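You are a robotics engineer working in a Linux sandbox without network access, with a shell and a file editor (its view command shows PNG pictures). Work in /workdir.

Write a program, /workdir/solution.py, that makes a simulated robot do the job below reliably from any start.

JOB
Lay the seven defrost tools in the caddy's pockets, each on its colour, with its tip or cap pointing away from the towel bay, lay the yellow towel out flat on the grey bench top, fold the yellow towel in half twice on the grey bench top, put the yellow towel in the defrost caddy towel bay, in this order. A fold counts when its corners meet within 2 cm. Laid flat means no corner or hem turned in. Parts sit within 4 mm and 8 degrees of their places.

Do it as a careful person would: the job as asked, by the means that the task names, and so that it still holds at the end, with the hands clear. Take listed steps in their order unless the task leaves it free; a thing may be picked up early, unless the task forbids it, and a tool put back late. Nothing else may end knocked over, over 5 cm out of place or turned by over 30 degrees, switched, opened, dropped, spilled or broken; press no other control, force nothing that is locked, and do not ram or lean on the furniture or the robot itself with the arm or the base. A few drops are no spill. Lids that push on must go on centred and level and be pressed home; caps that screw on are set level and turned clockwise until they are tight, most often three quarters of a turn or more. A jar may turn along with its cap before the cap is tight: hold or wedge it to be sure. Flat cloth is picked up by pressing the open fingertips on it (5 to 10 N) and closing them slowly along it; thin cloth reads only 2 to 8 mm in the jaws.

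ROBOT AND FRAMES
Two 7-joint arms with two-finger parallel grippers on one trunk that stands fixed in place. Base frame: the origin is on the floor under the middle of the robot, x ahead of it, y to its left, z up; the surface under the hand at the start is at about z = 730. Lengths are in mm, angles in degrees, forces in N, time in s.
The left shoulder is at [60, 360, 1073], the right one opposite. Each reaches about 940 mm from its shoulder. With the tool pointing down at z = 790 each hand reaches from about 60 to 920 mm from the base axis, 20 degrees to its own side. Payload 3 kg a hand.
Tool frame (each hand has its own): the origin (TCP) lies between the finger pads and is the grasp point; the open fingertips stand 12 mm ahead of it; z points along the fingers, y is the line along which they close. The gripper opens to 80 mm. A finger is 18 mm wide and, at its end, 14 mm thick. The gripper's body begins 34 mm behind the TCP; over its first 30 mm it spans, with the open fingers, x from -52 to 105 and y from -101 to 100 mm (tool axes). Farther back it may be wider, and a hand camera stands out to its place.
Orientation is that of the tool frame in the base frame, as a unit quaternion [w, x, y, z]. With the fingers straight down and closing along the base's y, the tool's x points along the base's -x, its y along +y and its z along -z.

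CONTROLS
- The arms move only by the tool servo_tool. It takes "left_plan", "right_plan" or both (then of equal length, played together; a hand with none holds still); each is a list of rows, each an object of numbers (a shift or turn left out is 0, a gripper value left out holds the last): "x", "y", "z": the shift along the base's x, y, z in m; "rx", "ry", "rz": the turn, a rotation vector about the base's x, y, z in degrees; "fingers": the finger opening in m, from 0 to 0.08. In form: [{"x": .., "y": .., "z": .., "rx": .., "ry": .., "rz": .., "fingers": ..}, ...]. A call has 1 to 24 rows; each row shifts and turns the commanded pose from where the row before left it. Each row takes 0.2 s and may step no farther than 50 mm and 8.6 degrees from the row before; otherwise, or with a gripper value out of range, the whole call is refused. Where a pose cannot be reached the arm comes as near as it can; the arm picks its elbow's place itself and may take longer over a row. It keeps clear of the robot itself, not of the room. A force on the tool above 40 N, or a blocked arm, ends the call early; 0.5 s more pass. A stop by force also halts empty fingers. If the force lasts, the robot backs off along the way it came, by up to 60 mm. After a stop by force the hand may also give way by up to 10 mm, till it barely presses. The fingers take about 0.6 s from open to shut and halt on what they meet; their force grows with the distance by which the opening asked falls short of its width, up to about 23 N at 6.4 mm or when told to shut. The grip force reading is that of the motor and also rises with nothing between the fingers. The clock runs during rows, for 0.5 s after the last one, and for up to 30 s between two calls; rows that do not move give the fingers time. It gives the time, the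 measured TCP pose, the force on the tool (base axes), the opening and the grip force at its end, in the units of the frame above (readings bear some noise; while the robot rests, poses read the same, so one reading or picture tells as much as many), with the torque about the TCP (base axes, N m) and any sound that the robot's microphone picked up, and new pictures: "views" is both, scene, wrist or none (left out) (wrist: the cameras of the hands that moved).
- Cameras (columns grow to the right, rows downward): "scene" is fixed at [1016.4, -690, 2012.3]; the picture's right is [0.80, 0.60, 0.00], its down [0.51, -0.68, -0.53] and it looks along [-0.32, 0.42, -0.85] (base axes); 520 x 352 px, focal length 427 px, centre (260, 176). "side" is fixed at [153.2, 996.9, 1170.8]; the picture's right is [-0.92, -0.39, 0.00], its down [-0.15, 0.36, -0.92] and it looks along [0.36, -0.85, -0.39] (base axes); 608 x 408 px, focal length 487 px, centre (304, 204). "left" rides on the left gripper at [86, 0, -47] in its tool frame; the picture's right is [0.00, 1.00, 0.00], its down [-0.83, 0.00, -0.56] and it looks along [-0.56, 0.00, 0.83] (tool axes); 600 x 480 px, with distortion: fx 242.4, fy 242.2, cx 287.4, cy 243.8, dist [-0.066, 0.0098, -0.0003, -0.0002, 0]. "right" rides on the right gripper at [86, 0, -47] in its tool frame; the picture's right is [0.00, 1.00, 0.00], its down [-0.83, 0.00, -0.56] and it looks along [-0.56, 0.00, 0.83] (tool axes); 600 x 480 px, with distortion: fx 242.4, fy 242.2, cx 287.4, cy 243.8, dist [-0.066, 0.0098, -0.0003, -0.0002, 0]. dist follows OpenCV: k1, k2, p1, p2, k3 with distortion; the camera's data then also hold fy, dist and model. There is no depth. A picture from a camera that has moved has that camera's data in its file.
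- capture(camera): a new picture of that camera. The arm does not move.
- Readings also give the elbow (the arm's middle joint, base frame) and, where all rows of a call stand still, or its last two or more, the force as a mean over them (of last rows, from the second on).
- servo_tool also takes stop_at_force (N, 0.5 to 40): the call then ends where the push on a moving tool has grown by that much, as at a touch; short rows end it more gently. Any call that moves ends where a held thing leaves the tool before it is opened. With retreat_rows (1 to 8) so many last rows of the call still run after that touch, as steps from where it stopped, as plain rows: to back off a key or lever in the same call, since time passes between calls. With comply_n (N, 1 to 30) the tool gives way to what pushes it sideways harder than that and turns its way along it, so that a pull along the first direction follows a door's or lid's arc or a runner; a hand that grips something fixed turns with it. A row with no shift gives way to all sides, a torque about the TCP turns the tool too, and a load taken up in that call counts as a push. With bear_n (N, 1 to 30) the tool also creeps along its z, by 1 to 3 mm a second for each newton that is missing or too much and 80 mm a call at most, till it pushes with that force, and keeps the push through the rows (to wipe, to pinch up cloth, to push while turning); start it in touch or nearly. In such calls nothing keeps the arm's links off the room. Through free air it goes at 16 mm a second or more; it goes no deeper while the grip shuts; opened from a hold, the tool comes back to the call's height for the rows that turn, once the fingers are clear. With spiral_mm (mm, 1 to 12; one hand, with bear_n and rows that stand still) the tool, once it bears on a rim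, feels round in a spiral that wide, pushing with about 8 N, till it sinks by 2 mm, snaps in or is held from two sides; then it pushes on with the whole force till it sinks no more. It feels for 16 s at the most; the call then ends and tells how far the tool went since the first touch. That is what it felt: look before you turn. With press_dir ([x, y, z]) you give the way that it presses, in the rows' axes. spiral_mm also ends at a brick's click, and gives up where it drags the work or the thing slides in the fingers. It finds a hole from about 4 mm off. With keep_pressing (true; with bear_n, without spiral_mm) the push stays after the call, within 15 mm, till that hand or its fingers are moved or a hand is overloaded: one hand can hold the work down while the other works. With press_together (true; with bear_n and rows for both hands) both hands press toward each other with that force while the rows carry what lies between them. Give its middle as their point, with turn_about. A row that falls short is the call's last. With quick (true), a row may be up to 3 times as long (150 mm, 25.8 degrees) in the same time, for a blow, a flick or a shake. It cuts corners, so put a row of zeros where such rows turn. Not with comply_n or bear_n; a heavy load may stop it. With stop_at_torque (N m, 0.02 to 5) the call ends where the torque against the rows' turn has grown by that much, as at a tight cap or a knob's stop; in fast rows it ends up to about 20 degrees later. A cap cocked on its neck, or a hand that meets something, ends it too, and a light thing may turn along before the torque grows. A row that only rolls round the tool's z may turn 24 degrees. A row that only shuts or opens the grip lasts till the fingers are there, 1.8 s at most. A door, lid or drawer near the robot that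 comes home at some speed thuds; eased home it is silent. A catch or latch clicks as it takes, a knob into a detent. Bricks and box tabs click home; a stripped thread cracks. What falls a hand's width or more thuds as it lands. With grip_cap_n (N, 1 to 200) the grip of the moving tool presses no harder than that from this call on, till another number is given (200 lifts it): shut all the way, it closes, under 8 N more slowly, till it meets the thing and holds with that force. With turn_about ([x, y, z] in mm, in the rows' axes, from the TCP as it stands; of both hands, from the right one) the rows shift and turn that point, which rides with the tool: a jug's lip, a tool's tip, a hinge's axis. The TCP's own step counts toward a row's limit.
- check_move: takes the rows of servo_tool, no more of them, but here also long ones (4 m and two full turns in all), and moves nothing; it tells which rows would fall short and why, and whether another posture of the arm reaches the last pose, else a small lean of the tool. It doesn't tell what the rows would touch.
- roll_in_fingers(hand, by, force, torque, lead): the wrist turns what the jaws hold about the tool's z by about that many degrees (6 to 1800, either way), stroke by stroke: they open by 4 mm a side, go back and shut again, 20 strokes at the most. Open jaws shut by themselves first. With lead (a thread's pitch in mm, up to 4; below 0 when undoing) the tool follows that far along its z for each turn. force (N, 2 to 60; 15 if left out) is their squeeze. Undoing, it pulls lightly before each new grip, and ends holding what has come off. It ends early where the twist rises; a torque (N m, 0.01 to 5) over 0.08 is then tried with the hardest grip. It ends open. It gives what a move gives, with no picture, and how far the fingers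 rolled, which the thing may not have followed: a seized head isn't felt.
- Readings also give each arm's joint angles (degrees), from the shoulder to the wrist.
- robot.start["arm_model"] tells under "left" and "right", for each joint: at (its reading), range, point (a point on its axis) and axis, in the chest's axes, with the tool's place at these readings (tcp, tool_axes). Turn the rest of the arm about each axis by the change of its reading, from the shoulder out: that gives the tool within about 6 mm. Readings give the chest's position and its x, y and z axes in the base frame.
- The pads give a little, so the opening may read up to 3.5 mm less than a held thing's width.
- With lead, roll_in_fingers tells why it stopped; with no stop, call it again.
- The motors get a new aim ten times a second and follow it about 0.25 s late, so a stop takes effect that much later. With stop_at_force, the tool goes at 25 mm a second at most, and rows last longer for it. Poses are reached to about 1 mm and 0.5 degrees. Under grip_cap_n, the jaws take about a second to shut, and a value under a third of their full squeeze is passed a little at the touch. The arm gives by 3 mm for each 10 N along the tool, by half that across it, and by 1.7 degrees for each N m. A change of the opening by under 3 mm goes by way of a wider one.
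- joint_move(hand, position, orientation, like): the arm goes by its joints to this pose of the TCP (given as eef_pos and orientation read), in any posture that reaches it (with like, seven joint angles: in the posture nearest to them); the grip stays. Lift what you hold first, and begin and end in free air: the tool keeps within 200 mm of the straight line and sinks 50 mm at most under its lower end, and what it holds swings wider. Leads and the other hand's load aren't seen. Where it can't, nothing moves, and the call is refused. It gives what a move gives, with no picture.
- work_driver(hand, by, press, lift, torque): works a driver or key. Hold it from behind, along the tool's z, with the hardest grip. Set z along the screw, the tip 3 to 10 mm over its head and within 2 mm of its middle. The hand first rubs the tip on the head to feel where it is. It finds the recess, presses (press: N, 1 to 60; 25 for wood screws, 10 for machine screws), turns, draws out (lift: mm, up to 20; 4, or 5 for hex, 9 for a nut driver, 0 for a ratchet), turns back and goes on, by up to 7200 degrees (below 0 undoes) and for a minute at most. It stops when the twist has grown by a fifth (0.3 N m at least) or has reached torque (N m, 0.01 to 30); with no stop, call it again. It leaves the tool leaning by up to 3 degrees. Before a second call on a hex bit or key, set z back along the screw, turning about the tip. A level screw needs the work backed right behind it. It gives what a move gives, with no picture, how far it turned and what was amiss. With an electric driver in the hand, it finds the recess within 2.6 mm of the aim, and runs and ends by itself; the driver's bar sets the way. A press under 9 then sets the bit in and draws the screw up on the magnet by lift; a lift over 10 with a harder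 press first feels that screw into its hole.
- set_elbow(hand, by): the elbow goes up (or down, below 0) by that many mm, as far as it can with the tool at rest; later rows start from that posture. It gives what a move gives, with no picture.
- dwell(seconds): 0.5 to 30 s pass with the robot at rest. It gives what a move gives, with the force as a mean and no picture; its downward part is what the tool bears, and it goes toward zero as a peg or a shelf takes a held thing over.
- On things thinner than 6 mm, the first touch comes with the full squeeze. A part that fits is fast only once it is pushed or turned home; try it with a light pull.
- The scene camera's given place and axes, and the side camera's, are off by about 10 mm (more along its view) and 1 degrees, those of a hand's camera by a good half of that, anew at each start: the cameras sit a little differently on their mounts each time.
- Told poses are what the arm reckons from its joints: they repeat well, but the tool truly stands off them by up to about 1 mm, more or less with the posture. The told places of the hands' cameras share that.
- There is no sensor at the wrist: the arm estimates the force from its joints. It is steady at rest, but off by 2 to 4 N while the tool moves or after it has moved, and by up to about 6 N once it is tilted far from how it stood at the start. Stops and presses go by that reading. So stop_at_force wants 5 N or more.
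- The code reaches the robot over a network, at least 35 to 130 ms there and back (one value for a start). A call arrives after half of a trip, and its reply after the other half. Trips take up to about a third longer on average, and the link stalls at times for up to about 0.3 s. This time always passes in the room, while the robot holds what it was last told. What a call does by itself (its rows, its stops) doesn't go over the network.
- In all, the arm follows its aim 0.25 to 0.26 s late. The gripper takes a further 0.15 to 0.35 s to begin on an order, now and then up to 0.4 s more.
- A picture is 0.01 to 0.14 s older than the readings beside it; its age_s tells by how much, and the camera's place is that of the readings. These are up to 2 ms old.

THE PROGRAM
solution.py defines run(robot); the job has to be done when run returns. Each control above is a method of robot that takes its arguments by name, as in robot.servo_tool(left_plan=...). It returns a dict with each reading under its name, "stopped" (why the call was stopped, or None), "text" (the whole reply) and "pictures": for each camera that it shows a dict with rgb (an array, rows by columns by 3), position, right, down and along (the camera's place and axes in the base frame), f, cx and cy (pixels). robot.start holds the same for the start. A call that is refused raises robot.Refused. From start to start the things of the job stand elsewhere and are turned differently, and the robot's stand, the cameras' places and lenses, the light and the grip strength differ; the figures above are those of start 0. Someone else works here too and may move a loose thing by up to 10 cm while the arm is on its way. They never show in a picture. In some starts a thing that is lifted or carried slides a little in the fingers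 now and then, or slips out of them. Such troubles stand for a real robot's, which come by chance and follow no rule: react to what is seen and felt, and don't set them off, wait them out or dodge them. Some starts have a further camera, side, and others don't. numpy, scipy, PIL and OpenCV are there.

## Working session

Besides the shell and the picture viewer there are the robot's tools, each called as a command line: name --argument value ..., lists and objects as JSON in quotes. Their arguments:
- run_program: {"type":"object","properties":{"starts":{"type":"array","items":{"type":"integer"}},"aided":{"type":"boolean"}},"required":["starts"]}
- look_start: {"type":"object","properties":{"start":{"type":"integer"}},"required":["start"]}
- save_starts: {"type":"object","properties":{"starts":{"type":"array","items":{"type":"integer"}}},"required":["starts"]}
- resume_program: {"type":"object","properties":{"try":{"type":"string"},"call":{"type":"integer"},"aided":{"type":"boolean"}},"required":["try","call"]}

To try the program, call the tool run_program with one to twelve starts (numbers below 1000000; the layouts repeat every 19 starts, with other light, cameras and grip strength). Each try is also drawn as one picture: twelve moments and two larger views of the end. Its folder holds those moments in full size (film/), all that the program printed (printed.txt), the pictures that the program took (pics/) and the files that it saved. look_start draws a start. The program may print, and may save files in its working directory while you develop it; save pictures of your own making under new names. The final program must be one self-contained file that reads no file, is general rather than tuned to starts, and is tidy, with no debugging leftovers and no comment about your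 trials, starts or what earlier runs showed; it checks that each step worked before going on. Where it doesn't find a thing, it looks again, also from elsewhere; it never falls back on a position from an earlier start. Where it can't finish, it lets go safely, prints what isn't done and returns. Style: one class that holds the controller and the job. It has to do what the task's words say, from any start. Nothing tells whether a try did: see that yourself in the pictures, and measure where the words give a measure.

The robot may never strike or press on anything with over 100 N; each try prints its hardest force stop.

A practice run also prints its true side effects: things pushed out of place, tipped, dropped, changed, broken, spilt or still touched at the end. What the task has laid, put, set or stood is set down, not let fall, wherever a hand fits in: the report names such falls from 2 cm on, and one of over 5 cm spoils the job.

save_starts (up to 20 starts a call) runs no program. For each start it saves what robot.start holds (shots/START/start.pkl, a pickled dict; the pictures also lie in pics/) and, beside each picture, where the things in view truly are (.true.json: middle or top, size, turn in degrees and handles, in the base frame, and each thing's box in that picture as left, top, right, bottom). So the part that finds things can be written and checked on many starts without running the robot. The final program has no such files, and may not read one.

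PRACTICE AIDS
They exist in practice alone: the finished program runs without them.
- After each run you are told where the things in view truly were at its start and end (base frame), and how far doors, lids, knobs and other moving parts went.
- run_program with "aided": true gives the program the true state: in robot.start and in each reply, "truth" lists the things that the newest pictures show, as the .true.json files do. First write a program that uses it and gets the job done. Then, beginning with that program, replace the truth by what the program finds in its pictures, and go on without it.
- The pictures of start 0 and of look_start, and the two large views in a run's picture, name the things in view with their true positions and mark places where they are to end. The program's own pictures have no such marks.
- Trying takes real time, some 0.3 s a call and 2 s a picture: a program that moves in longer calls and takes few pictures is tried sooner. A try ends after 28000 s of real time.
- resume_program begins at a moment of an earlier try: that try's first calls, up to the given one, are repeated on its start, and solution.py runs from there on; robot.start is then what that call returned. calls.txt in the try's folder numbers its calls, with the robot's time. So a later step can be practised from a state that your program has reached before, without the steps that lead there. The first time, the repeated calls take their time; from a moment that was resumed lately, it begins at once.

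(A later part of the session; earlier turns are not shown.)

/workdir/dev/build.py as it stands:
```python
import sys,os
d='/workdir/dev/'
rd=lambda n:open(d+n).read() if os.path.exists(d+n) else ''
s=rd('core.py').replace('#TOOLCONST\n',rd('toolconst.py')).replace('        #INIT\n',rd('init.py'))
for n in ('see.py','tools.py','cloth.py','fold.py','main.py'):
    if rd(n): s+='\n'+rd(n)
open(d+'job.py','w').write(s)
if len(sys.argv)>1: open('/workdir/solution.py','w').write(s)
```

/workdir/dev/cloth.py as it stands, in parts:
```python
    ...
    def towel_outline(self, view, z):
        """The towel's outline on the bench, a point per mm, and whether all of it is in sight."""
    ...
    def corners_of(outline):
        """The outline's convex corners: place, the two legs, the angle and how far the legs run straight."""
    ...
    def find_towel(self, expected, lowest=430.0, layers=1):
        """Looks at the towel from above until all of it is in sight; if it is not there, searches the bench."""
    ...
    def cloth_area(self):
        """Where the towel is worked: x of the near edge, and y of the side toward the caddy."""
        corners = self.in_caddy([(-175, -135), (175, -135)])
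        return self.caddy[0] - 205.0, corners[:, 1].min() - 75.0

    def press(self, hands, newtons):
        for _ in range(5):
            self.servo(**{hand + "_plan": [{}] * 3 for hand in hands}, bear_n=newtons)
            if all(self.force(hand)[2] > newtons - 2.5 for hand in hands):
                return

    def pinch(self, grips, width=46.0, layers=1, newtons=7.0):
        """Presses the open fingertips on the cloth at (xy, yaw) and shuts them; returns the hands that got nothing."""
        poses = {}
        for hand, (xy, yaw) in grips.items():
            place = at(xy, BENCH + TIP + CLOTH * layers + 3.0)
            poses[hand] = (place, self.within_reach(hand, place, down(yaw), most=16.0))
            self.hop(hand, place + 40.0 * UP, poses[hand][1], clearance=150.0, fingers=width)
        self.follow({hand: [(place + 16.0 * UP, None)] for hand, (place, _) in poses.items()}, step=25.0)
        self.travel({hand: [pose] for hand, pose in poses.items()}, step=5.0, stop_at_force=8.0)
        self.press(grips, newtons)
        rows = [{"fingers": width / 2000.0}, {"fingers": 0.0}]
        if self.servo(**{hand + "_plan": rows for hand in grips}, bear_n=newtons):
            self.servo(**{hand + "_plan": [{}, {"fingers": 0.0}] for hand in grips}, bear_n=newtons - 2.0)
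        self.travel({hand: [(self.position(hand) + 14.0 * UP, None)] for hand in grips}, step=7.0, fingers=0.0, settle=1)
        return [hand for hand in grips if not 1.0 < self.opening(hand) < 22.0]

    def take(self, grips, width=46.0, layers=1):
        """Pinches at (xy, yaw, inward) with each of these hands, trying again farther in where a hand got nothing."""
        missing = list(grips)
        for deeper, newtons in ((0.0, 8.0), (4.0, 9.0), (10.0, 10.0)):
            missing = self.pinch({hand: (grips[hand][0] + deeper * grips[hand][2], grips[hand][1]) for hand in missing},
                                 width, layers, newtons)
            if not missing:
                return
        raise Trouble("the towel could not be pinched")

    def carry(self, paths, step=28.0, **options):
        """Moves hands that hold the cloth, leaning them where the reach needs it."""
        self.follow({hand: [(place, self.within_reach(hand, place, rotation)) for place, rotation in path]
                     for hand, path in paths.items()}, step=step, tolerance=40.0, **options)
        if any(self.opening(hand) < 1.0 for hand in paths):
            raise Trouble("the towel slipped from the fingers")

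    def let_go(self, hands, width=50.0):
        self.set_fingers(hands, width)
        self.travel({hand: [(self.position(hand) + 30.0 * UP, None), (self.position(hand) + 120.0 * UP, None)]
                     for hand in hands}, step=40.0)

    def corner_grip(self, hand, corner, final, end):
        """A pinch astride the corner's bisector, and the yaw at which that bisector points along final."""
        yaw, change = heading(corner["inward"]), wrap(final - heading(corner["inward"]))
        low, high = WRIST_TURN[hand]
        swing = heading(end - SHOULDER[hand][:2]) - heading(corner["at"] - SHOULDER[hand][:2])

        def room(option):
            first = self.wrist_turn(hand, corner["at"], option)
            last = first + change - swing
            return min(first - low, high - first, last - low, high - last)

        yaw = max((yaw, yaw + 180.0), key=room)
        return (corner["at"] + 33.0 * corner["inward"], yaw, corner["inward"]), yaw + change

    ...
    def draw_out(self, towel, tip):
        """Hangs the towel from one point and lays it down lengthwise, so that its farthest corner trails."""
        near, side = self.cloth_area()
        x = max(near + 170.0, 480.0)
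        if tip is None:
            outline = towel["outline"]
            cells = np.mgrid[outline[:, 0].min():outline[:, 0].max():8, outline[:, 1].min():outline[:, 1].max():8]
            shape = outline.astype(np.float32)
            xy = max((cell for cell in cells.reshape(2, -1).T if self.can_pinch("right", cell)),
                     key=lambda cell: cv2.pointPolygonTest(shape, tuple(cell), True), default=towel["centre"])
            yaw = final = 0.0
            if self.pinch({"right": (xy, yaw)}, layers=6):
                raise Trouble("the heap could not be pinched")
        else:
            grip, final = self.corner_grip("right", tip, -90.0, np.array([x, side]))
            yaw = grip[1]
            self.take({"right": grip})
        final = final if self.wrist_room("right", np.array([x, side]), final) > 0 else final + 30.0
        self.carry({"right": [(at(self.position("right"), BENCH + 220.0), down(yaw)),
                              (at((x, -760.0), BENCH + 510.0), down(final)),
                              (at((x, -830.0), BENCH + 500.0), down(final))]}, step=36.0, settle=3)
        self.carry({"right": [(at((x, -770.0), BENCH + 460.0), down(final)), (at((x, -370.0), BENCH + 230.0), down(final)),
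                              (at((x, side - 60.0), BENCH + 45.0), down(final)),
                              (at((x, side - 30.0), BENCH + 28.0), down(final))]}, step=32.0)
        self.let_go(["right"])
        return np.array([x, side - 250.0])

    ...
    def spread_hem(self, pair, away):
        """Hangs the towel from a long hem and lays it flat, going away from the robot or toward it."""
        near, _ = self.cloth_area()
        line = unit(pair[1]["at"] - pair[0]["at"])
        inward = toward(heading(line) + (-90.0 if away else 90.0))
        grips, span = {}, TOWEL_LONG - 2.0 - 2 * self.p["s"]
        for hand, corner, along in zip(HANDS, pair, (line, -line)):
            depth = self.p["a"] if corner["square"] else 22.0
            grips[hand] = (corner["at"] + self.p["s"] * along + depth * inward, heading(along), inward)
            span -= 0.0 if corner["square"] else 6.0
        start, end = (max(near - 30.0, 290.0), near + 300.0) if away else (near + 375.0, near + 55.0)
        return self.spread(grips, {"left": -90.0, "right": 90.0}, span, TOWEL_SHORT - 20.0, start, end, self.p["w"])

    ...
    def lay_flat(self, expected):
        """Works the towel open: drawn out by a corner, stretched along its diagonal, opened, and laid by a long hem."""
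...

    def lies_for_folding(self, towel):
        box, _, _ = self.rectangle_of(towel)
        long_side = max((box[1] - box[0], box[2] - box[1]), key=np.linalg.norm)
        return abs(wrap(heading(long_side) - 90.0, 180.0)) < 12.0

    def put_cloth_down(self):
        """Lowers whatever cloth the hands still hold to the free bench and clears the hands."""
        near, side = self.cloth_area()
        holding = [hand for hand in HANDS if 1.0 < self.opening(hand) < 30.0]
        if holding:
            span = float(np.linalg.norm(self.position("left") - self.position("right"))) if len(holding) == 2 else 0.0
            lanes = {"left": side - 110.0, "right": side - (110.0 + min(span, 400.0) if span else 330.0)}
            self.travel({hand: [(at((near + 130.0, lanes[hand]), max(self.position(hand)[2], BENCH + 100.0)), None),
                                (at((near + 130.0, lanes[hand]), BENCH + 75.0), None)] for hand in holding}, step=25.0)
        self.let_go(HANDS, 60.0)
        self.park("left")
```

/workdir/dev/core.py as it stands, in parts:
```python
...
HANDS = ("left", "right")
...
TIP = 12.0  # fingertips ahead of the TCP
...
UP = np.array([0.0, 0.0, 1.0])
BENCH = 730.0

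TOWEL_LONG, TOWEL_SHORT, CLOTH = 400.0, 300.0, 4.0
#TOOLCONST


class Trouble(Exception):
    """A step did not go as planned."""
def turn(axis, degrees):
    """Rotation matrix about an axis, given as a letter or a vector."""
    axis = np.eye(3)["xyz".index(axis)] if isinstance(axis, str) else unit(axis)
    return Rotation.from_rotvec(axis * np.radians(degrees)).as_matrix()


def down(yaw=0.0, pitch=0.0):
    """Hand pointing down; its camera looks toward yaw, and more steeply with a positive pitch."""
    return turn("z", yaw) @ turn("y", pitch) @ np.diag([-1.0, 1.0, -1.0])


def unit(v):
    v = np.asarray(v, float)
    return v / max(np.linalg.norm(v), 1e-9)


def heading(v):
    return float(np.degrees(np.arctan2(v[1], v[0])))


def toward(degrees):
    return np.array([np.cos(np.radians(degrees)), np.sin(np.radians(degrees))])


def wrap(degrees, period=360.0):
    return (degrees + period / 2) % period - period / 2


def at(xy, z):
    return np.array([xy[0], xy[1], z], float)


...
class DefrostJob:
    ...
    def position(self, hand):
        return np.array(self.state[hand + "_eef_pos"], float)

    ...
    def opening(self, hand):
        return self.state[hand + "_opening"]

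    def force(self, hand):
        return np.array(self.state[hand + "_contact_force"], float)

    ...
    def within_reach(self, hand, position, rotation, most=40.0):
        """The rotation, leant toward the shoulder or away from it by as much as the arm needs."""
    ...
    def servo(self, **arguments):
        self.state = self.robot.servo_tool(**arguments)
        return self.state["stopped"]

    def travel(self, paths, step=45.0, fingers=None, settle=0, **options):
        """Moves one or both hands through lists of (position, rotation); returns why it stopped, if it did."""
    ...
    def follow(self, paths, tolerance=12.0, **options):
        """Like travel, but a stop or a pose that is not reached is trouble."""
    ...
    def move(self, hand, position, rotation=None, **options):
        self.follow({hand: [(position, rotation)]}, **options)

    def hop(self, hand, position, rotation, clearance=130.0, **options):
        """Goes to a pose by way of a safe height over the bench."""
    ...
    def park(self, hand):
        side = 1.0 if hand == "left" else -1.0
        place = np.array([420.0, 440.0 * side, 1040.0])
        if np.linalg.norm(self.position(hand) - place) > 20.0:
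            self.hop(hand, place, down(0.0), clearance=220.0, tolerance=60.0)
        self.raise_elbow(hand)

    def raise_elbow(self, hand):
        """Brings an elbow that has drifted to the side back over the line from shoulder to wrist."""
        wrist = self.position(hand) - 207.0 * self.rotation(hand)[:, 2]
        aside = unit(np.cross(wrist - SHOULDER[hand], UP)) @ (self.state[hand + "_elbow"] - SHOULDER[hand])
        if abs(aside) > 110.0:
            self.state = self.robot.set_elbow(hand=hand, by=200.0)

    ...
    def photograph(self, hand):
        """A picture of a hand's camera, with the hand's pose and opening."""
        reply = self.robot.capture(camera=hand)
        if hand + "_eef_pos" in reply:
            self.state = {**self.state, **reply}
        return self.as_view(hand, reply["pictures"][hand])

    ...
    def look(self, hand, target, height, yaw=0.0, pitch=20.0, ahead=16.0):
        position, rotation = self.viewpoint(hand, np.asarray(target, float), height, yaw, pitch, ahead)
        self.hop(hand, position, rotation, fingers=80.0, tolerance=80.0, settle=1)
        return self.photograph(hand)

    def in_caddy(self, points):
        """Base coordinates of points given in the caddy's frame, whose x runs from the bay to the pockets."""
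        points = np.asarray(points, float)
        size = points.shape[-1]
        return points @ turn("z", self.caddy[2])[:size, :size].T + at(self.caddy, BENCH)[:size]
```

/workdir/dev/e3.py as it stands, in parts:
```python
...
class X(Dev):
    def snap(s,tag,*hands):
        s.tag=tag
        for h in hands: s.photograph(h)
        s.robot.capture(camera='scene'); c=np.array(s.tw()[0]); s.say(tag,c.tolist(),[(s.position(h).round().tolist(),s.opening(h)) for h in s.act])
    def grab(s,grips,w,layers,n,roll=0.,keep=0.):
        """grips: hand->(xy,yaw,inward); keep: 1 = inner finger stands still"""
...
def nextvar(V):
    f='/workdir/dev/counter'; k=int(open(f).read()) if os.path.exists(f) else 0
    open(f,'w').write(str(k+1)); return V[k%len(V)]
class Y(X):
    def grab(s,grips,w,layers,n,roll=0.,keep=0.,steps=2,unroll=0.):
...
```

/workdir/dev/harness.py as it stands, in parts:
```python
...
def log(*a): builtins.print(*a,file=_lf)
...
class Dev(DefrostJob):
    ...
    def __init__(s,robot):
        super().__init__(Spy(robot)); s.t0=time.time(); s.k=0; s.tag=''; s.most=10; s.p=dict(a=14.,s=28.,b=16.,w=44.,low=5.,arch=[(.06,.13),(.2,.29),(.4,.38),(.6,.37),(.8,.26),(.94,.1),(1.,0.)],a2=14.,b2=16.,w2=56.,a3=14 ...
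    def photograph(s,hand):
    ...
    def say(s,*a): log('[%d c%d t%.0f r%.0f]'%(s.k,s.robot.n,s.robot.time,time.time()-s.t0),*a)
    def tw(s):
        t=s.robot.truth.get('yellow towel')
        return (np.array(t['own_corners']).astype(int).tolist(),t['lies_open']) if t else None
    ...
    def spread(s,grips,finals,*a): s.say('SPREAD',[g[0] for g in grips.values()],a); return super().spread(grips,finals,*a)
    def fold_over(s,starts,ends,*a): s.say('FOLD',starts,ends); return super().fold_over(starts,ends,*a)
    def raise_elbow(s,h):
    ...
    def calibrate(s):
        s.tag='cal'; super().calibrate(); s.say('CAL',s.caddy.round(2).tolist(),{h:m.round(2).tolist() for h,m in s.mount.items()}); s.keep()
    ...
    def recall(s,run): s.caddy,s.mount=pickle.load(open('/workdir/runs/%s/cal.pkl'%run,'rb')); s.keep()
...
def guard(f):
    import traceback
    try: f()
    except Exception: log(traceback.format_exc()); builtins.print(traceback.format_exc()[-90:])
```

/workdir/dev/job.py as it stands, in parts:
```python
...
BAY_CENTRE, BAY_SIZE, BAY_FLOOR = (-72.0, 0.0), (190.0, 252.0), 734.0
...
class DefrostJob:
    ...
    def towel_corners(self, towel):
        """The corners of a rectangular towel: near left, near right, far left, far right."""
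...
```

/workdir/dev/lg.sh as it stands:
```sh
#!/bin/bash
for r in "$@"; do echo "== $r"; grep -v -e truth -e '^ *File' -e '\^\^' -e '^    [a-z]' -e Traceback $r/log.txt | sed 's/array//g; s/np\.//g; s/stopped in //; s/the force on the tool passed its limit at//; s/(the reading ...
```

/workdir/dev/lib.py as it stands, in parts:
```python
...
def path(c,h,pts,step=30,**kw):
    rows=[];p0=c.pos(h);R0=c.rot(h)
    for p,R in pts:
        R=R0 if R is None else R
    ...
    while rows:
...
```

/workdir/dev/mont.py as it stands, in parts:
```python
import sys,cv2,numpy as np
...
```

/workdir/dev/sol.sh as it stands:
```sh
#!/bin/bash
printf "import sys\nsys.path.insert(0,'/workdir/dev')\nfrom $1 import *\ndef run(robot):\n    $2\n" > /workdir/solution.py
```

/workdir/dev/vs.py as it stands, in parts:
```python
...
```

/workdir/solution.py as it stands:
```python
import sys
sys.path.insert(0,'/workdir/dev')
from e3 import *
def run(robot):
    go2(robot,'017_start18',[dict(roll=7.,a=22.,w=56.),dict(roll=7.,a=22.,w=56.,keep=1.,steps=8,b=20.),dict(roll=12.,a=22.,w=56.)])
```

resume_program --try "018_start18" --call 135 --aided true

```text
start 18: the program ran to its end; ended at 298 s after 10 calls; force stops 0; side effects: defrost towel is still touched; picture: runs/021_start18/film.png
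truly, at the start (base frame, mm): frost scraper middle [649.0, 404.0, 748.0], turned 73.0 degrees; seal brush middle [331.0, 458.0, 745.0], turned -2.0 degrees; de-icer spray middle [413.0, 455.0, 749.0], turned -141.0 degrees; drain bung middle [659.0, 499.0, 749.0], turned 27.0 degrees; door wedge middle [583.0, 582.0, 742.0], turned -105.0 degrees; probe thermometer middle [412.0, 618.0, 740.0], turned -76.0 degrees; seal wax stick middle [503.0, 465.0, 748.0], turned 0.0 degrees; yellow towel middle [718.0, -285.0, 758.0], its own corners [[677.0, -190.0, 736.0], [720.0, -312.0, 733.0], [732.0, -424.0, 733.0], [674.0, -233.0, 758.0]], 20% lying open; grey bench top top [725.0, -225.0, 730.0], turned -90.0 degrees; defrost caddy towel bay top [463.0, 220.0, 734.0], turned -90.0 degrees; defrost caddy middle [535.0, 220.0, 742.0], turned -90.0 degrees; tool board middle [535.0, 465.0, 734.0], turned -90.0 degrees; leaflet middle [895.0, 169.0, 863.0], turned -103.0 degrees
truly, at the end (base frame, mm): frost scraper middle [649.0, 404.0, 748.0], turned 73.0 degrees; seal brush middle [331.0, 458.0, 745.0], turned -2.0 degrees; de-icer spray middle [413.0, 455.0, 749.0], turned -141.0 degrees; drain bung middle [659.0, 499.0, 749.0], turned 27.0 degrees; door wedge middle [583.0, 582.0, 742.0], turned -105.0 degrees; probe thermometer middle [412.0, 618.0, 740.0], turned -76.0 degrees; seal wax stick middle [503.0, 465.0, 748.0], turned 0.0 degrees; yellow towel middle [569.0, -202.0, 737.0], its own corners [[639.0, -394.0, 751.0], [637.0, -10.0, 752.0], [636.0, -7.0, 736.0], [634.0, -401.0, 742.0]], 50% lying open; grey bench top top [725.0, -225.0, 730.0], turned -90.0 degrees; defrost caddy towel bay top [463.0, 220.0, 734.0], turned -90.0 degrees; tool board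 middle [535.0, 465.0, 734.0], turned -90.0 degrees; defrost caddy middle [535.0, 220.0, 742.0], turned -90.0 degrees
```

```bash
cd /workdir; W=220 dev/lg.sh runs/019_* runs/02[01]_*; ls -ld --time-style=full-iso runs/019_* runs/02[01]_*; python3 dev/vs.py 'runs/0[12][901]_start18' "V[1:]" 3 0.62
```

```text
== runs/019_start18
VARIANT {'roll': 7.0, 'a': 22.0, 'w': 56.0}
[1 c2 t0 r3] towel area 0.50 [411.2 151. ] fault 8 [([498, -411], 82, 'S'), ([649, -402], 79, 'S'), ([640, -1], 89, 'S'), ([490, 2], 80, 'S')]
[1 c6 t293 r15] pressed [(([ 573.6, -385.1, 747. ]), ([-4. , 0.4, 9.9]), [-0.31, -0.05, -0.11])]
[1 c7 t296 r30] shut [(([ 575.1, -384.3, 746.6]), ([-0.5, 1.5, 11.2]), 10.5)]
[2 c10 t0 r40] pinched2 [[631, -406, 769], [635, -32, 752], [634, -28, 736], [620, -420, 742]] [([574.0, -384.0, 756.0], 9.0)]
[3 c13 t0 r66] top2 [[635, -181, 902], [635, -32, 752], [634, -28, 736], [609, -217, 874]] [([570.0, -177.0, 890.0], 9.0)]
[3 c18 t0 r98] let2 [[633, 5, 734], [643, -27, 739], [637, -25, 733], [636, -3, 751]] [([566.0, -19.0, 887.0], 60.2)]
[4 c20 t0 r102] towel area 0.26 [214.1 154.6] fault 12 [([492, -198], 95, 'S'), ([649, -206], 86, 'S'), ([635, 3], 103, ''), ([491, 4], 92, 'S')]
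== runs/020_start18
VARIANT {'roll': 7.0, 'a': 22.0, 'w': 56.0, 'keep': 1.0, 'steps': 8, 'b': 20.0}
[1 c2 t0 r3] towel area 0.50 [411.2 151.3] fault 8 [([498, -411], 82, 'S'), ([649, -402], 79, 'S'), ([640, -1], 91, 'S'), ([490, 3], 80, 'S')]
[1 c6 t293 r15] pressed [(([ 573.8, -385.2, 747.3]), ([-2.8, 0.2, 9.9]), [-0.34, -0.03, -0.08])]
[1 c7 t296 r29] shut [(([ 574. , -358.5, 746.6]), ([ 0.6, -3.3, 10.7]), 10.2)]
[2 c10 t0 r39] pinched2 [[629, -381, 768], [637, -13, 752], [636, -10, 736], [617, -395, 746]] [([572.0, -357.0, 756.0], 8.8)]
[3 c13 t0 r63] top2 [[634, -167, 910], [637, -28, 752], [636, -25, 736], [607, -206, 881]] [([568.0, -165.0, 898.0], 8.8)]
[3 c18 t0 r98] let2 [[632, 30, 733], [643, -16, 742], [637, -14, 733], [632, 22, 744]] [([565.0, 1.0, 886.0], 60.0)]
[4 c20 t0 r102] towel area 0.26 [218. 156.2] fault 16 [([488, -177], 89, 'S'), ([647, -189], 84, 'S'), ([633, 26], 95, 'S'), ([492, 33], 78, 'S')]
== runs/021_start18
VARIANT {'roll': 12.0, 'a': 22.0, 'w': 56.0}
[1 c2 t0 r4] towel area 0.50 [411.2 151.3] fault 8 [([498, -411], 82, 'S'), ([649, -402], 79, 'S'), ([640, -1], 91, 'S'), ([490, 3], 80, 'S')]
[1 c6 t293 r14] pressed [(([ 573.6, -386.9, 750.3]), ([-3.5, -1.7, 12.6]), [-0.53, 0.09, -0.08])]
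[1 c7 t296 r28] shut [(([ 574.7, -386.9, 748.5]), ([ 1.9, -0.9, 11.2]), 7.8)]
[2 c10 t0 r41] pinched2 [[639, -394, 751], [637, -10, 752], [636, -7, 736], [634, -401, 742]] [([574.0, -386.0, 758.0], 4.0)]
drwxr-xr-x 5 agent agent 4096 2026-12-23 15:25:11.879025876 +0000 runs/019_start18
drwxr-xr-x 5 agent agent 4096 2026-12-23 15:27:49.891031651 +0000 runs/020_start18
drwxr-xr-x 5 agent agent 4096 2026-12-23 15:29:42.947035783 +0000 runs/021_start18
```

```bash
cd /workdir; tail -3 runs/019_start18/calls.txt; tail -4 runs/017_start18/calls.txt; cat >> dev/e3.py <<'E'
def tr(j,t,w=70.,n=12.,yaw=90.,off=0.,h='left',**k):
    c=j.towel_corners(t); m=c.mean(0); j.act=[h]; j.park('right')
    j.grab({h:(m+(0,off),yaw,toward(yaw+90))},w,4,n,**k); j.snap('pinched',h)
    p=j.position(h); j.carry({h:[(p+45*UP,down(yaw))]},settle=2)
    j.move('right',np.array([m[0]-40,m[1]-330,BENCH+130]),down(90.,-30.),tolerance=80.); j.snap('lift','right',h)
    j.carry({h:[(p+110*UP,down(yaw))]},settle=2); j.snap('lift2','right')
    j.carry({h:[(p-2*UP,down(yaw))]},settle=1,step=15.); j.snap('down','right')
    j.let_go([h],w); j.snap('let','right',h)
def go3(robot,run,V):
    j=Y(robot); j.recall(run); v=nextvar(V); log('VARIANT',v)
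    guard(lambda:tr(j,j.find_towel((570.,-100.),300.,4),**v))
E
rm -f dev/counter; dev/sol.sh e3 "go3(robot,'017_start18',[dict(w=70.,n=12.,yaw=-90.),dict(w=60.,n=24.,yaw=-90.)])"
```

```text
153 309.0 s capture
154 310.4 s servo_tool
155 310.6 s capture
139 310.2 s servo_tool
140 313.6 s servo_tool
141 318.5 s servo_tool
142 322.1 s servo_tool
```

resume_program --try "019_start18" --call 155 --aided true

```text
start 18: the program ran to its end; ended at 345 s after 29 calls; force stops 0; side effects: none; picture: runs/022_start18/film.png
truly, at the start (base frame, mm): frost scraper middle [649.0, 404.0, 748.0], turned 73.0 degrees; seal brush middle [331.0, 458.0, 745.0], turned -2.0 degrees; de-icer spray middle [413.0, 455.0, 749.0], turned -141.0 degrees; drain bung middle [659.0, 499.0, 749.0], turned 27.0 degrees; door wedge middle [583.0, 582.0, 742.0], turned -105.0 degrees; probe thermometer middle [412.0, 618.0, 740.0], turned -76.0 degrees; seal wax stick middle [503.0, 465.0, 748.0], turned 0.0 degrees; yellow towel middle [718.0, -285.0, 758.0], its own corners [[677.0, -190.0, 736.0], [720.0, -312.0, 733.0], [732.0, -424.0, 733.0], [674.0, -233.0, 758.0]], 20% lying open; grey bench top top [725.0, -225.0, 730.0], turned -90.0 degrees; defrost caddy towel bay top [463.0, 220.0, 734.0], turned -90.0 degrees; defrost caddy middle [535.0, 220.0, 742.0], turned -90.0 degrees; tool board middle [535.0, 465.0, 734.0], turned -90.0 degrees; leaflet middle [895.0, 169.0, 863.0], turned -103.0 degrees
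truly, at the end (base frame, mm): frost scraper middle [649.0, 404.0, 748.0], turned 73.0 degrees; seal brush middle [331.0, 458.0, 745.0], turned -2.0 degrees; de-icer spray middle [413.0, 455.0, 749.0], turned -141.0 degrees; drain bung middle [659.0, 499.0, 749.0], turned 27.0 degrees; door wedge middle [583.0, 582.0, 742.0], turned -105.0 degrees; probe thermometer middle [412.0, 618.0, 740.0], turned -76.0 degrees; seal wax stick middle [503.0, 465.0, 748.0], turned 0.0 degrees; yellow towel middle [564.0, -105.0, 749.0], its own corners [[627.0, -2.0, 737.0], [616.0, -29.0, 737.0], [614.0, -32.0, 732.0], [638.0, -7.0, 757.0]], 26% lying open; grey bench top top [725.0, -225.0, 730.0], turned -90.0 degrees; defrost caddy towel bay top [463.0, 220.0, 734.0], turned -90.0 degrees; defrost caddy middle [535.0, 220.0, 742.0], turned -90.0 degrees; leaflet middle [895.0, 169.0, 863.0], turned -103.0 degrees
```

resume_program --try "019_start18" --call 155 --aided true

```text
start 18: the program ran to its end; ended at 346 s after 29 calls; force stops 0; side effects: none; picture: runs/023_start18/film.png
truly, at the start (base frame, mm): frost scraper middle [649.0, 404.0, 748.0], turned 73.0 degrees; seal brush middle [331.0, 458.0, 745.0], turned -2.0 degrees; de-icer spray middle [413.0, 455.0, 749.0], turned -141.0 degrees; drain bung middle [659.0, 499.0, 749.0], turned 27.0 degrees; door wedge middle [583.0, 582.0, 742.0], turned -105.0 degrees; probe thermometer middle [412.0, 618.0, 740.0], turned -76.0 degrees; seal wax stick middle [503.0, 465.0, 748.0], turned 0.0 degrees; yellow towel middle [718.0, -285.0, 758.0], its own corners [[677.0, -190.0, 736.0], [720.0, -312.0, 733.0], [732.0, -424.0, 733.0], [674.0, -233.0, 758.0]], 20% lying open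; grey bench top top [725.0, -225.0, 730.0], turned -90.0 degrees; defrost caddy towel bay top [463.0, 220.0, 734.0], turned -90.0 degrees; defrost caddy middle [535.0, 220.0, 742.0], turned -90.0 degrees; tool board middle [535.0, 465.0, 734.0], turned -90.0 degrees; leaflet middle [895.0, 169.0, 863.0], turned -103.0 degrees
truly, at the end (base frame, mm): frost scraper middle [649.0, 404.0, 748.0], turned 73.0 degrees; seal brush middle [331.0, 458.0, 745.0], turned -2.0 degrees; de-icer spray middle [413.0, 455.0, 749.0], turned -141.0 degrees; drain bung middle [659.0, 499.0, 749.0], turned 27.0 degrees; door wedge middle [583.0, 582.0, 742.0], turned -105.0 degrees; probe thermometer middle [412.0, 618.0, 740.0], turned -76.0 degrees; seal wax stick middle [503.0, 465.0, 748.0], turned 0.0 degrees; yellow towel middle [568.0, -105.0, 750.0], its own corners [[621.0, 1.0, 733.0], [628.0, -29.0, 738.0], [622.0, -33.0, 733.0], [628.0, -5.0, 746.0]], 22% lying open; grey bench top top [725.0, -225.0, 730.0], turned -90.0 degrees; defrost caddy towel bay top [463.0, 220.0, 734.0], turned -90.0 degrees; defrost caddy middle [535.0, 220.0, 742.0], turned -90.0 degrees; leaflet middle [895.0, 169.0, 863.0], turned -103.0 degrees
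```

```bash
cd /workdir; W=220 dev/lg.sh runs/02[23]_*; python3 dev/vs.py 'runs/02[23]_start18' "V" 4 0.7 "(0,0,600,400)"
```

```text
== runs/022_start18
VARIANT {'w': 70.0, 'n': 12.0, 'yaw': -90.0}
[1 c2 t0 r3] towel area 0.26 [215.4 154.6] fault 12 [([492, -198], 94, 'S'), ([648, -206], 87, 'S'), ([635, 3], 104, ''), ([491, 4], 89, 'S')]
 elbow right [-40.1, -487.1, 1357.0] [-34.1, -411.0, 1381.9]
[1 c9 t326 r41] pressed [(([ 567.7, -100.8, 755.5]), ([-0.1, 1. , 12. ]), [0.26, 0.41, 0.35])]
[1 c10 t330 r63] shut [(([ 568.9, -101.1, 756.1]), ([ 2.1, -1.3, 10.2]), 16.0)]
[2 c13 t0 r75] pinched [[632, -5, 740], [634, -39, 740], [630, -34, 733], [633, -15, 750]] [([567.0, -100.0, 763.0], 15.8)]
[4 c18 t0 r116] lift [[606, -3, 747], [598, -33, 736], [592, -28, 733], [616, -14, 757]] [([567.0, -100.0, 808.0], 15.5)]
[5 c21 t0 r131] lift2 [[611, -5, 811], [602, -37, 800], [599, -38, 793], [619, -16, 822]] [([567.0, -100.0, 873.0], 15.5)]
[6 c24 t0 r154] down [[621, -7, 742], [604, -32, 738], [602, -34, 733], [631, -16, 755]] [([567.0, -101.0, 764.0], 15.5)]
[8 c29 t0 r179] let [[627, -2, 737], [616, -29, 737], [614, -32, 732], [638, -7, 757]] [([567.0, -100.0, 881.0], 70.2)]
== runs/023_start18
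VARIANT {'w': 60.0, 'n': 24.0, 'yaw': -90.0}
[1 c2 t0 r3] towel area 0.26 [215. 154.6] fault 12 [([492, -198], 94, 'S'), ([648, -206], 86, 'S'), ([635, 3], 104, ''), ([491, 4], 88, 'S')]
 elbow right [-41.1, -488.1, 1356.0] [-34.1, -411.0, 1381.9]
[1 c9 t326 r41] pressed [(([ 568.3, -100.6, 753.7]), ([-3.6, 2.6, 24.9]), [0.27, 0.34, 0.24])]
[1 c10 t328 r58] shut [(([ 570.2, -101.8, 754. ]), ([ 2.9, -0.3, 23.9]), 16.5)]
[2 c13 t0 r70] pinched [[634, -5, 739], [636, -39, 740], [632, -33, 733], [634, -15, 751]] [([568.0, -100.0, 757.0], 16.0)]
[4 c18 t0 r121] lift [[610, -3, 740], [610, -35, 736], [605, -30, 733], [617, -12, 749]] [([566.0, -99.0, 798.0], 15.8)]
[5 c21 t0 r138] lift2 [[604, -4, 804], [600, -36, 793], [598, -35, 787], [615, -14, 814]] [([568.0, -100.0, 867.0], 15.8)]
[6 c24 t0 r159] down [[620, 0, 735], [626, -31, 738], [622, -33, 733], [627, -8, 749]] [([571.0, -101.0, 762.0], 15.5)]
[8 c29 t0 r186] let [[621, 1, 733], [628, -29, 738], [622, -33, 733], [628, -5, 746]] [([567.0, -99.0, 875.0], 60.0)]
```

View /workdir/dev/m1.png

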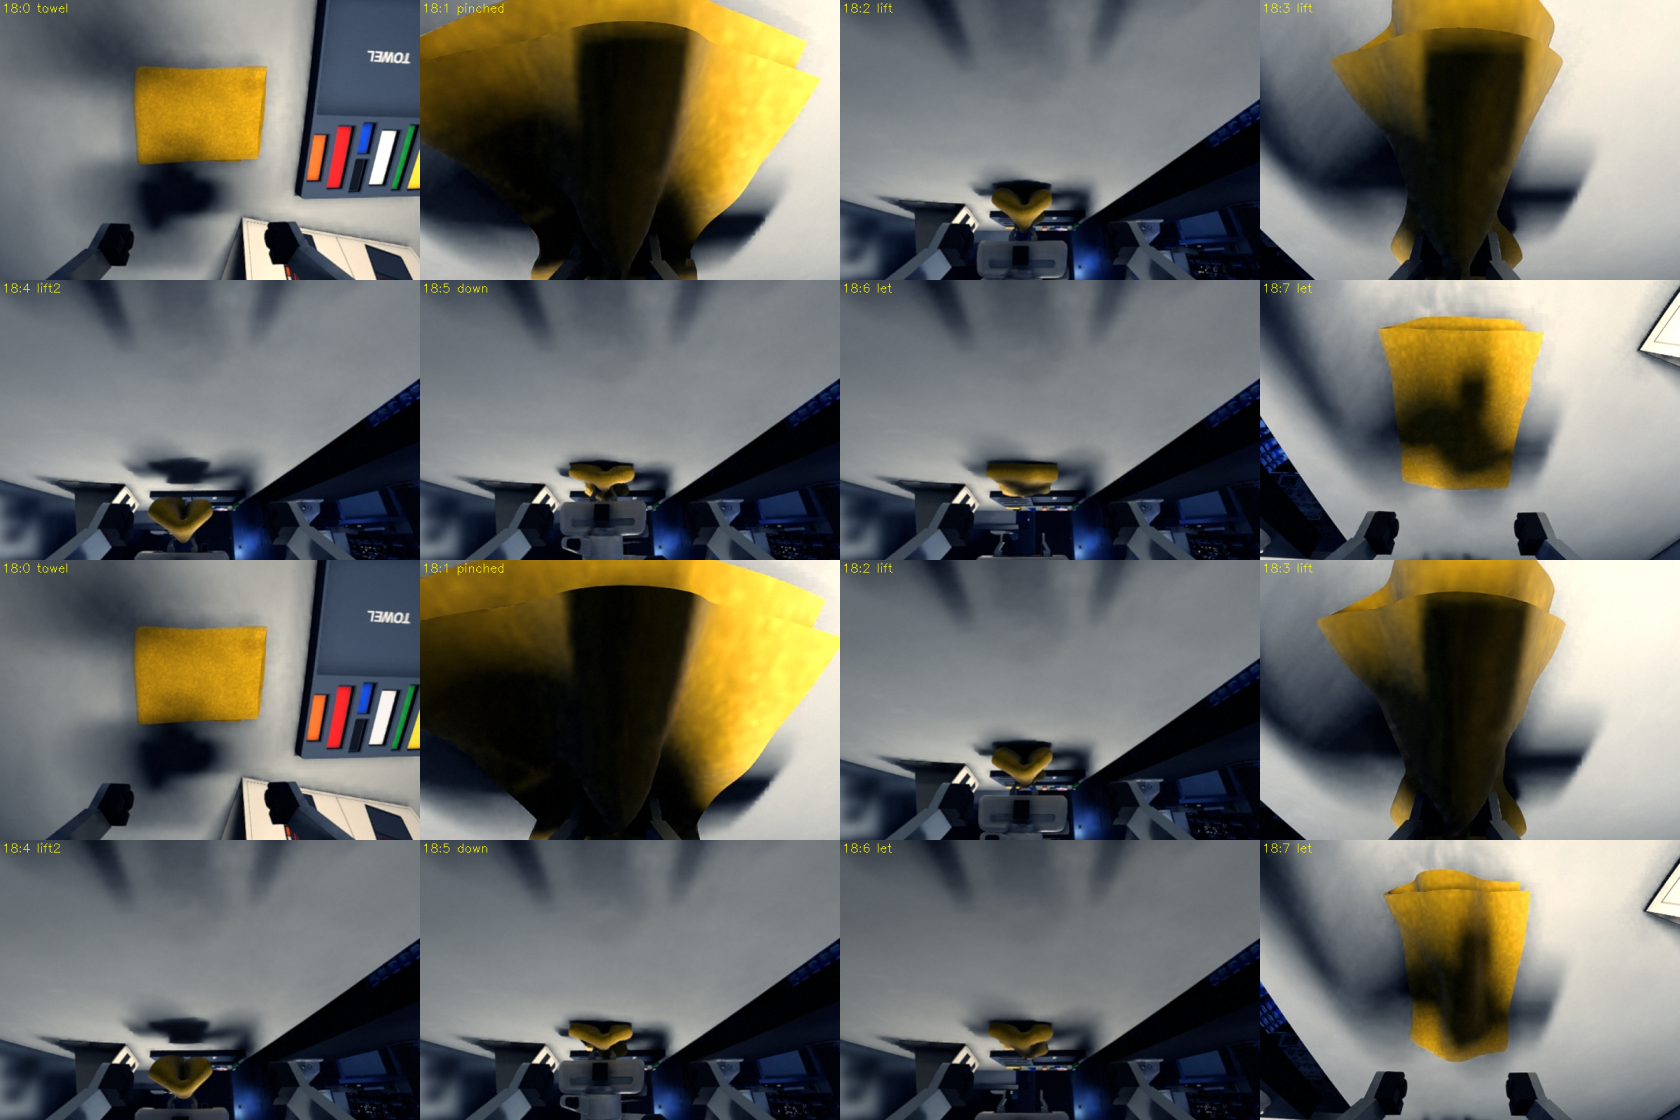

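```bash
cd /workdir; python3 - <<'E'
p='dev/cloth.py'; s=open(p).read()
def rep(a,b):
    global s
    assert s.count(a)==1,a
    s=s.replace(a,b)
a=s.index('    def press(self'); b=s.index('    def carry')
s=s[:a]+'''    def press(self, hands, newtons):
        for _ in range(5):
            self.servo(**{hand + "_plan": [{}] * 3 for hand in hands}, bear_n=newtons)
            if all(self.force(hand)[2] > newtons - 2.5 for hand in hands):
                return

    def pinch(self, grips, width, layers, newtons, roll=0.0):
        """Presses the open fingertips on the cloth and shuts them; returns the hands that got nothing.

        Each grip is (xy, yaw, inward); a roll lowers the finger that is on the outer side.
        """
        poses = {}
        for hand, (xy, yaw, inward) in grips.items():
            place = at(xy, BENCH + TIP + CLOTH * layers + 3.0)
            rotation = self.within_reach(hand, place, turn(np.cross(at(inward, 0.0), UP), roll) @ down(yaw), most=16.0)
            poses[hand] = (place - at(TIP * rotation[:2, 2], 0.0), rotation)
            self.hop(hand, poses[hand][0] + 40.0 * UP, rotation, clearance=150.0, fingers=width)
        self.follow({hand: [(place + 16.0 * UP, None)] for hand, (place, _) in poses.items()}, step=25.0)
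        self.travel({hand: [pose] for hand, pose in poses.items()}, step=5.0, stop_at_force=8.0)
        self.press(grips, newtons)
        rows = [{"fingers": width / 2000.0}, {"fingers": 0.0}]
        if self.servo(**{hand + "_plan": rows for hand in grips}, bear_n=newtons):
            self.servo(**{hand + "_plan": [{}, {"fingers": 0.0}] for hand in grips}, bear_n=newtons - 2.0)
        self.travel({hand: [(self.position(hand) + 14.0 * UP, None)] for hand in grips}, step=7.0, fingers=0.0, settle=1)
        return [hand for hand in grips if not 1.0 < self.opening(hand) < 30.0]

    def take(self, grips, width=46.0):
        """Pinches a single layer with each of these hands, trying again farther in where a hand got nothing."""
        missing = list(grips)
        for deeper, newtons in ((0.0, 8.0), (4.0, 9.0), (10.0, 10.0)):
            missing = self.pinch({hand: (xy + deeper * inward, yaw, inward) for hand, (xy, yaw, inward) in grips.items()
                                  if hand in missing}, width, 1, newtons)
            if not missing:
                return
        raise Trouble("the towel could not be pinched")

'''+s[b:]
rep('self.pinch({"right": (xy, yaw)}, layers=6)','self.pinch({"right": (xy, yaw, toward(90.0))}, 46.0, 6, 8.0)')
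rep('33.0 * corner["inward"]','35.0 * corner["inward"]')
rep('''        start, end = (max(near - 30.0, 290.0), near + 300.0) if away else (near + 375.0, near + 55.0)
''','''        hem = max(near, 345.0)
        start, end = (max(hem - 50.0, 300.0), hem + 271.0) if away else (hem + 345.0, hem + 25.0)
''')
rep('2 * self.p["s"]','2 * HEM_GRIP[1]'); rep('self.p["a"] if','HEM_GRIP[0] if'); rep('self.p["s"] * along','HEM_GRIP[1] * along'); rep('self.p["w"])','44.0)')
a=s.index('    def lies_for_folding'); b=s.index('    def put_cloth_down')
s=s[:a]+'''    def lies_for_folding(self, towel):
        """Whether the towel's long hems run across in front of the robot, where both hands can take them."""
        corners = self.towel_corners(towel)
        near, side = self.cloth_area()
        hem = corners[0] - corners[1]
        return (np.linalg.norm(hem) > 350.0 and abs(heading(hem) - 90.0) < 10.0 and -35.0 < corners[0, 1] - side + 15.0 < 30.0
                and np.all(np.abs(corners[:2, 0] - max(near, 345.0) - 10.0) < 25.0))

'''+s[b:]
open(p,'w').write(s)
p='dev/core.py'; s=open(p).read()
rep('''300.0, 4.0
''','''300.0, 4.0
HEM_GRIP = (14.0, 28.0)  # a long hem is pinched this far in from the hem and from the side
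''')
open(p,'w').write(s)
p='dev/fold.py'; s=open(p).read()
a=s.index('    def fold_over')
s=s[:a]+'''    def corner_shift(self, hand, expected, layers):
        """How far a corner of the part that lies on the bench has been dragged, as this hand's camera sees it."""
        outline, _ = self.towel_outline(self.photograph(hand), BENCH + CLOTH * layers)
        shifts = [corner["at"] - expected for corner in ([] if outline is None else self.corners_of(outline))
                  if abs(corner["angle"] - 90.0) < 25.0]
        shift = min(shifts, key=np.linalg.norm, default=None)
        return shift if shift is not None and np.linalg.norm(shift) < 45.0 else None

    def lay_over(self, targets, layers, drag):
        """Carries the held hem in a slack arch and lays it down. Each target is (xy, yaw, the corner that it meets)."""
        low = BENCH + TIP + 2 * layers * CLOTH + 5.0
        starts = {hand: self.position(hand)[:2] for hand in targets}
        yaws = {hand: heading(-self.rotation(hand)[:, 0]) for hand in targets}

        def arch(hand, end, marks):
            way, spin = end - starts[hand], wrap(targets[hand][1] - yaws[hand])
            return [(at(starts[hand] + ahead * way, low + up * np.linalg.norm(way)), down(yaws[hand] + spin * ahead))
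                    for ahead, up in marks]

        ends = {hand: xy + drag * unit(starts[hand] - xy) for hand, (xy, _, _) in targets.items()}
        self.carry({hand: arch(hand, ends[hand], self.p["arch"][:4]) for hand in targets}, step=22.0, settle=1)
        for hand, (xy, _, corner) in targets.items():
            shift = self.corner_shift(hand, corner, layers)
            ends[hand] = ends[hand] if shift is None else xy + shift
        self.carry({hand: arch(hand, ends[hand], self.p["arch"][4:]) for hand in targets}, step=18.0, settle=1)
        self.let_go(list(targets), 70.0)

    def fold_lengthwise(self, towel):
        """First fold: both hands lay the near hem on the far one."""
        corners = self.towel_corners(towel)
        grips, targets = {}, {}
        for index, hand in enumerate(HANDS):
            near, far = corners[index], corners[2 + index]
            way, along, far_along = unit(far - near), unit(corners[1 - index] - near), unit(corners[3 - index] - far)
            grips[hand] = (near + HEM_GRIP[0] * way + HEM_GRIP[1] * along, heading(along), way)
            targets[hand] = (far - self.p["b"] * way + HEM_GRIP[1] * far_along, heading(far_along), far)
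        self.hop("right", at(grips["right"][0], BENCH + 150.0), down(grips["right"][1]), tolerance=60.0)
        self.take(grips, 44.0)
        self.lay_over(targets, 1, 14.0)
        self.park("left")
        return self.find_towel((corners.mean(0) + corners[2:].mean(0)) / 2, 300.0, 2)

    def fold_across(self, towel):
        """Second fold: the right hand lays the end that is farther from the caddy on the other."""
        corners = self.towel_corners(towel)
        hem, far_hem = unit(corners[1] - corners[3]), unit(corners[0] - corners[2])
        inward, far_inward = toward(heading(hem) - 90.0), toward(heading(far_hem) + 90.0)
        grip = (corners[3] + 65.0 * hem + self.p["a2"] * inward, heading(-hem), inward)
        if self.pinch({"right": grip}, self.p["w2"], 2, 11.0, self.p["roll"]) or self.opening("right") < 6.5:
            raise Trouble("both layers could not be pinched")
        target = corners[2] + 65.0 * far_hem + self.p["b2"] * far_inward
        self.lay_over({"right": (target, heading(-far_hem), corners[2])}, 2, 20.0)
        return self.find_towel((corners.mean(0) + corners[[0, 2]].mean(0)) / 2, 260.0, 4)

    def put_in_bay(self, towel):
        """Lifts the folded towel by a ridge along its middle, lowers it into the bay and smooths the ridge out."""
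        corners = self.towel_corners(towel)
        yaw = heading(corners[[1, 3]].mean(0) - corners[[0, 2]].mean(0))
        self.park("right")
        if self.pinch({"left": (corners.mean(0), yaw, toward(yaw + 90.0))}, 60.0, 4, 22.0) or self.opening("left") < 11.0:
            raise Trouble("the folded towel could not be pinched")
        bay, rotation = self.in_caddy(BAY_CENTRE), down(self.caddy[2] - 90.0)
        self.carry({"left": [(at(self.position("left"), BENCH + 175.0), down(yaw)), (at(bay, BENCH + 175.0), rotation),
                             (at(bay, BAY_FLOOR + 90.0), rotation)]}, settle=1)
        self.carry({"left": [(at(bay, BAY_FLOOR + 32.0), rotation)]}, step=10.0)
        self.press(["left"], self.p["n3"])
        self.servo(left_plan=[{"fingers": opening} for opening in (0.03, 0.05, 0.07)], bear_n=self.p["n3"])
        self.let_go(["left"], 70.0)
'''
open(p,'w').write(s)
p='dev/harness.py'; s=open(p).read()
a=s.index('s.p=dict'); b=s.index(' os.makedirs')
s=s[:a]+"s.p=dict(b=30.,arch=[(.06,.1),(.2,.22),(.4,.31),(.6,.32),(.8,.23),(.94,.09),(1.,0.)],a2=22.,b2=41.,w2=56.,roll=7.,n3=10.);"+s[b:]
a=s.index('    def fold_over'); b=s.index('    def raise_elbow')
s=s[:a]+'''    def corner_shift(s,h,e,l):
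        s.tag='shift'; r=super().corner_shift(h,e,l); s.say('  shift',h,e,r,s.tw()[0]); return r
    def lay_over(s,T,*a): super().lay_over(T,*a); s.say('  laid',[s.position(h) for h in T])
'''+s[b:]
open(p,'w').write(s)
E
cat > dev/e2.py <<'E'
from harness import *
def go(robot):
    j=Dev(robot); j.most=9
    def f():
        j.calibrate(); b=j.robot.truth['defrost caddy towel bay']; log('true caddy',b['top'][0]+72,b['top'][1])
        t=j.lay_flat((680.,-380.)); j.say('FLAT')
        t=j.fold_lengthwise(t); j.say('ONCE'); t=j.fold_across(t); j.say('FOLDED'); j.put_in_bay(t); j.tag='bay'; j.look('left',j.in_caddy((-72,0)),260.); j.say('BAY',j.tw())
    guard(f)
E
python3 dev/build.py; dev/sol.sh e2 "go(robot)"; cd /tmp && python3 -c "
import sys; sys.path.insert(0,'/workdir/dev'); import e2"
```

```text
(no output)
```

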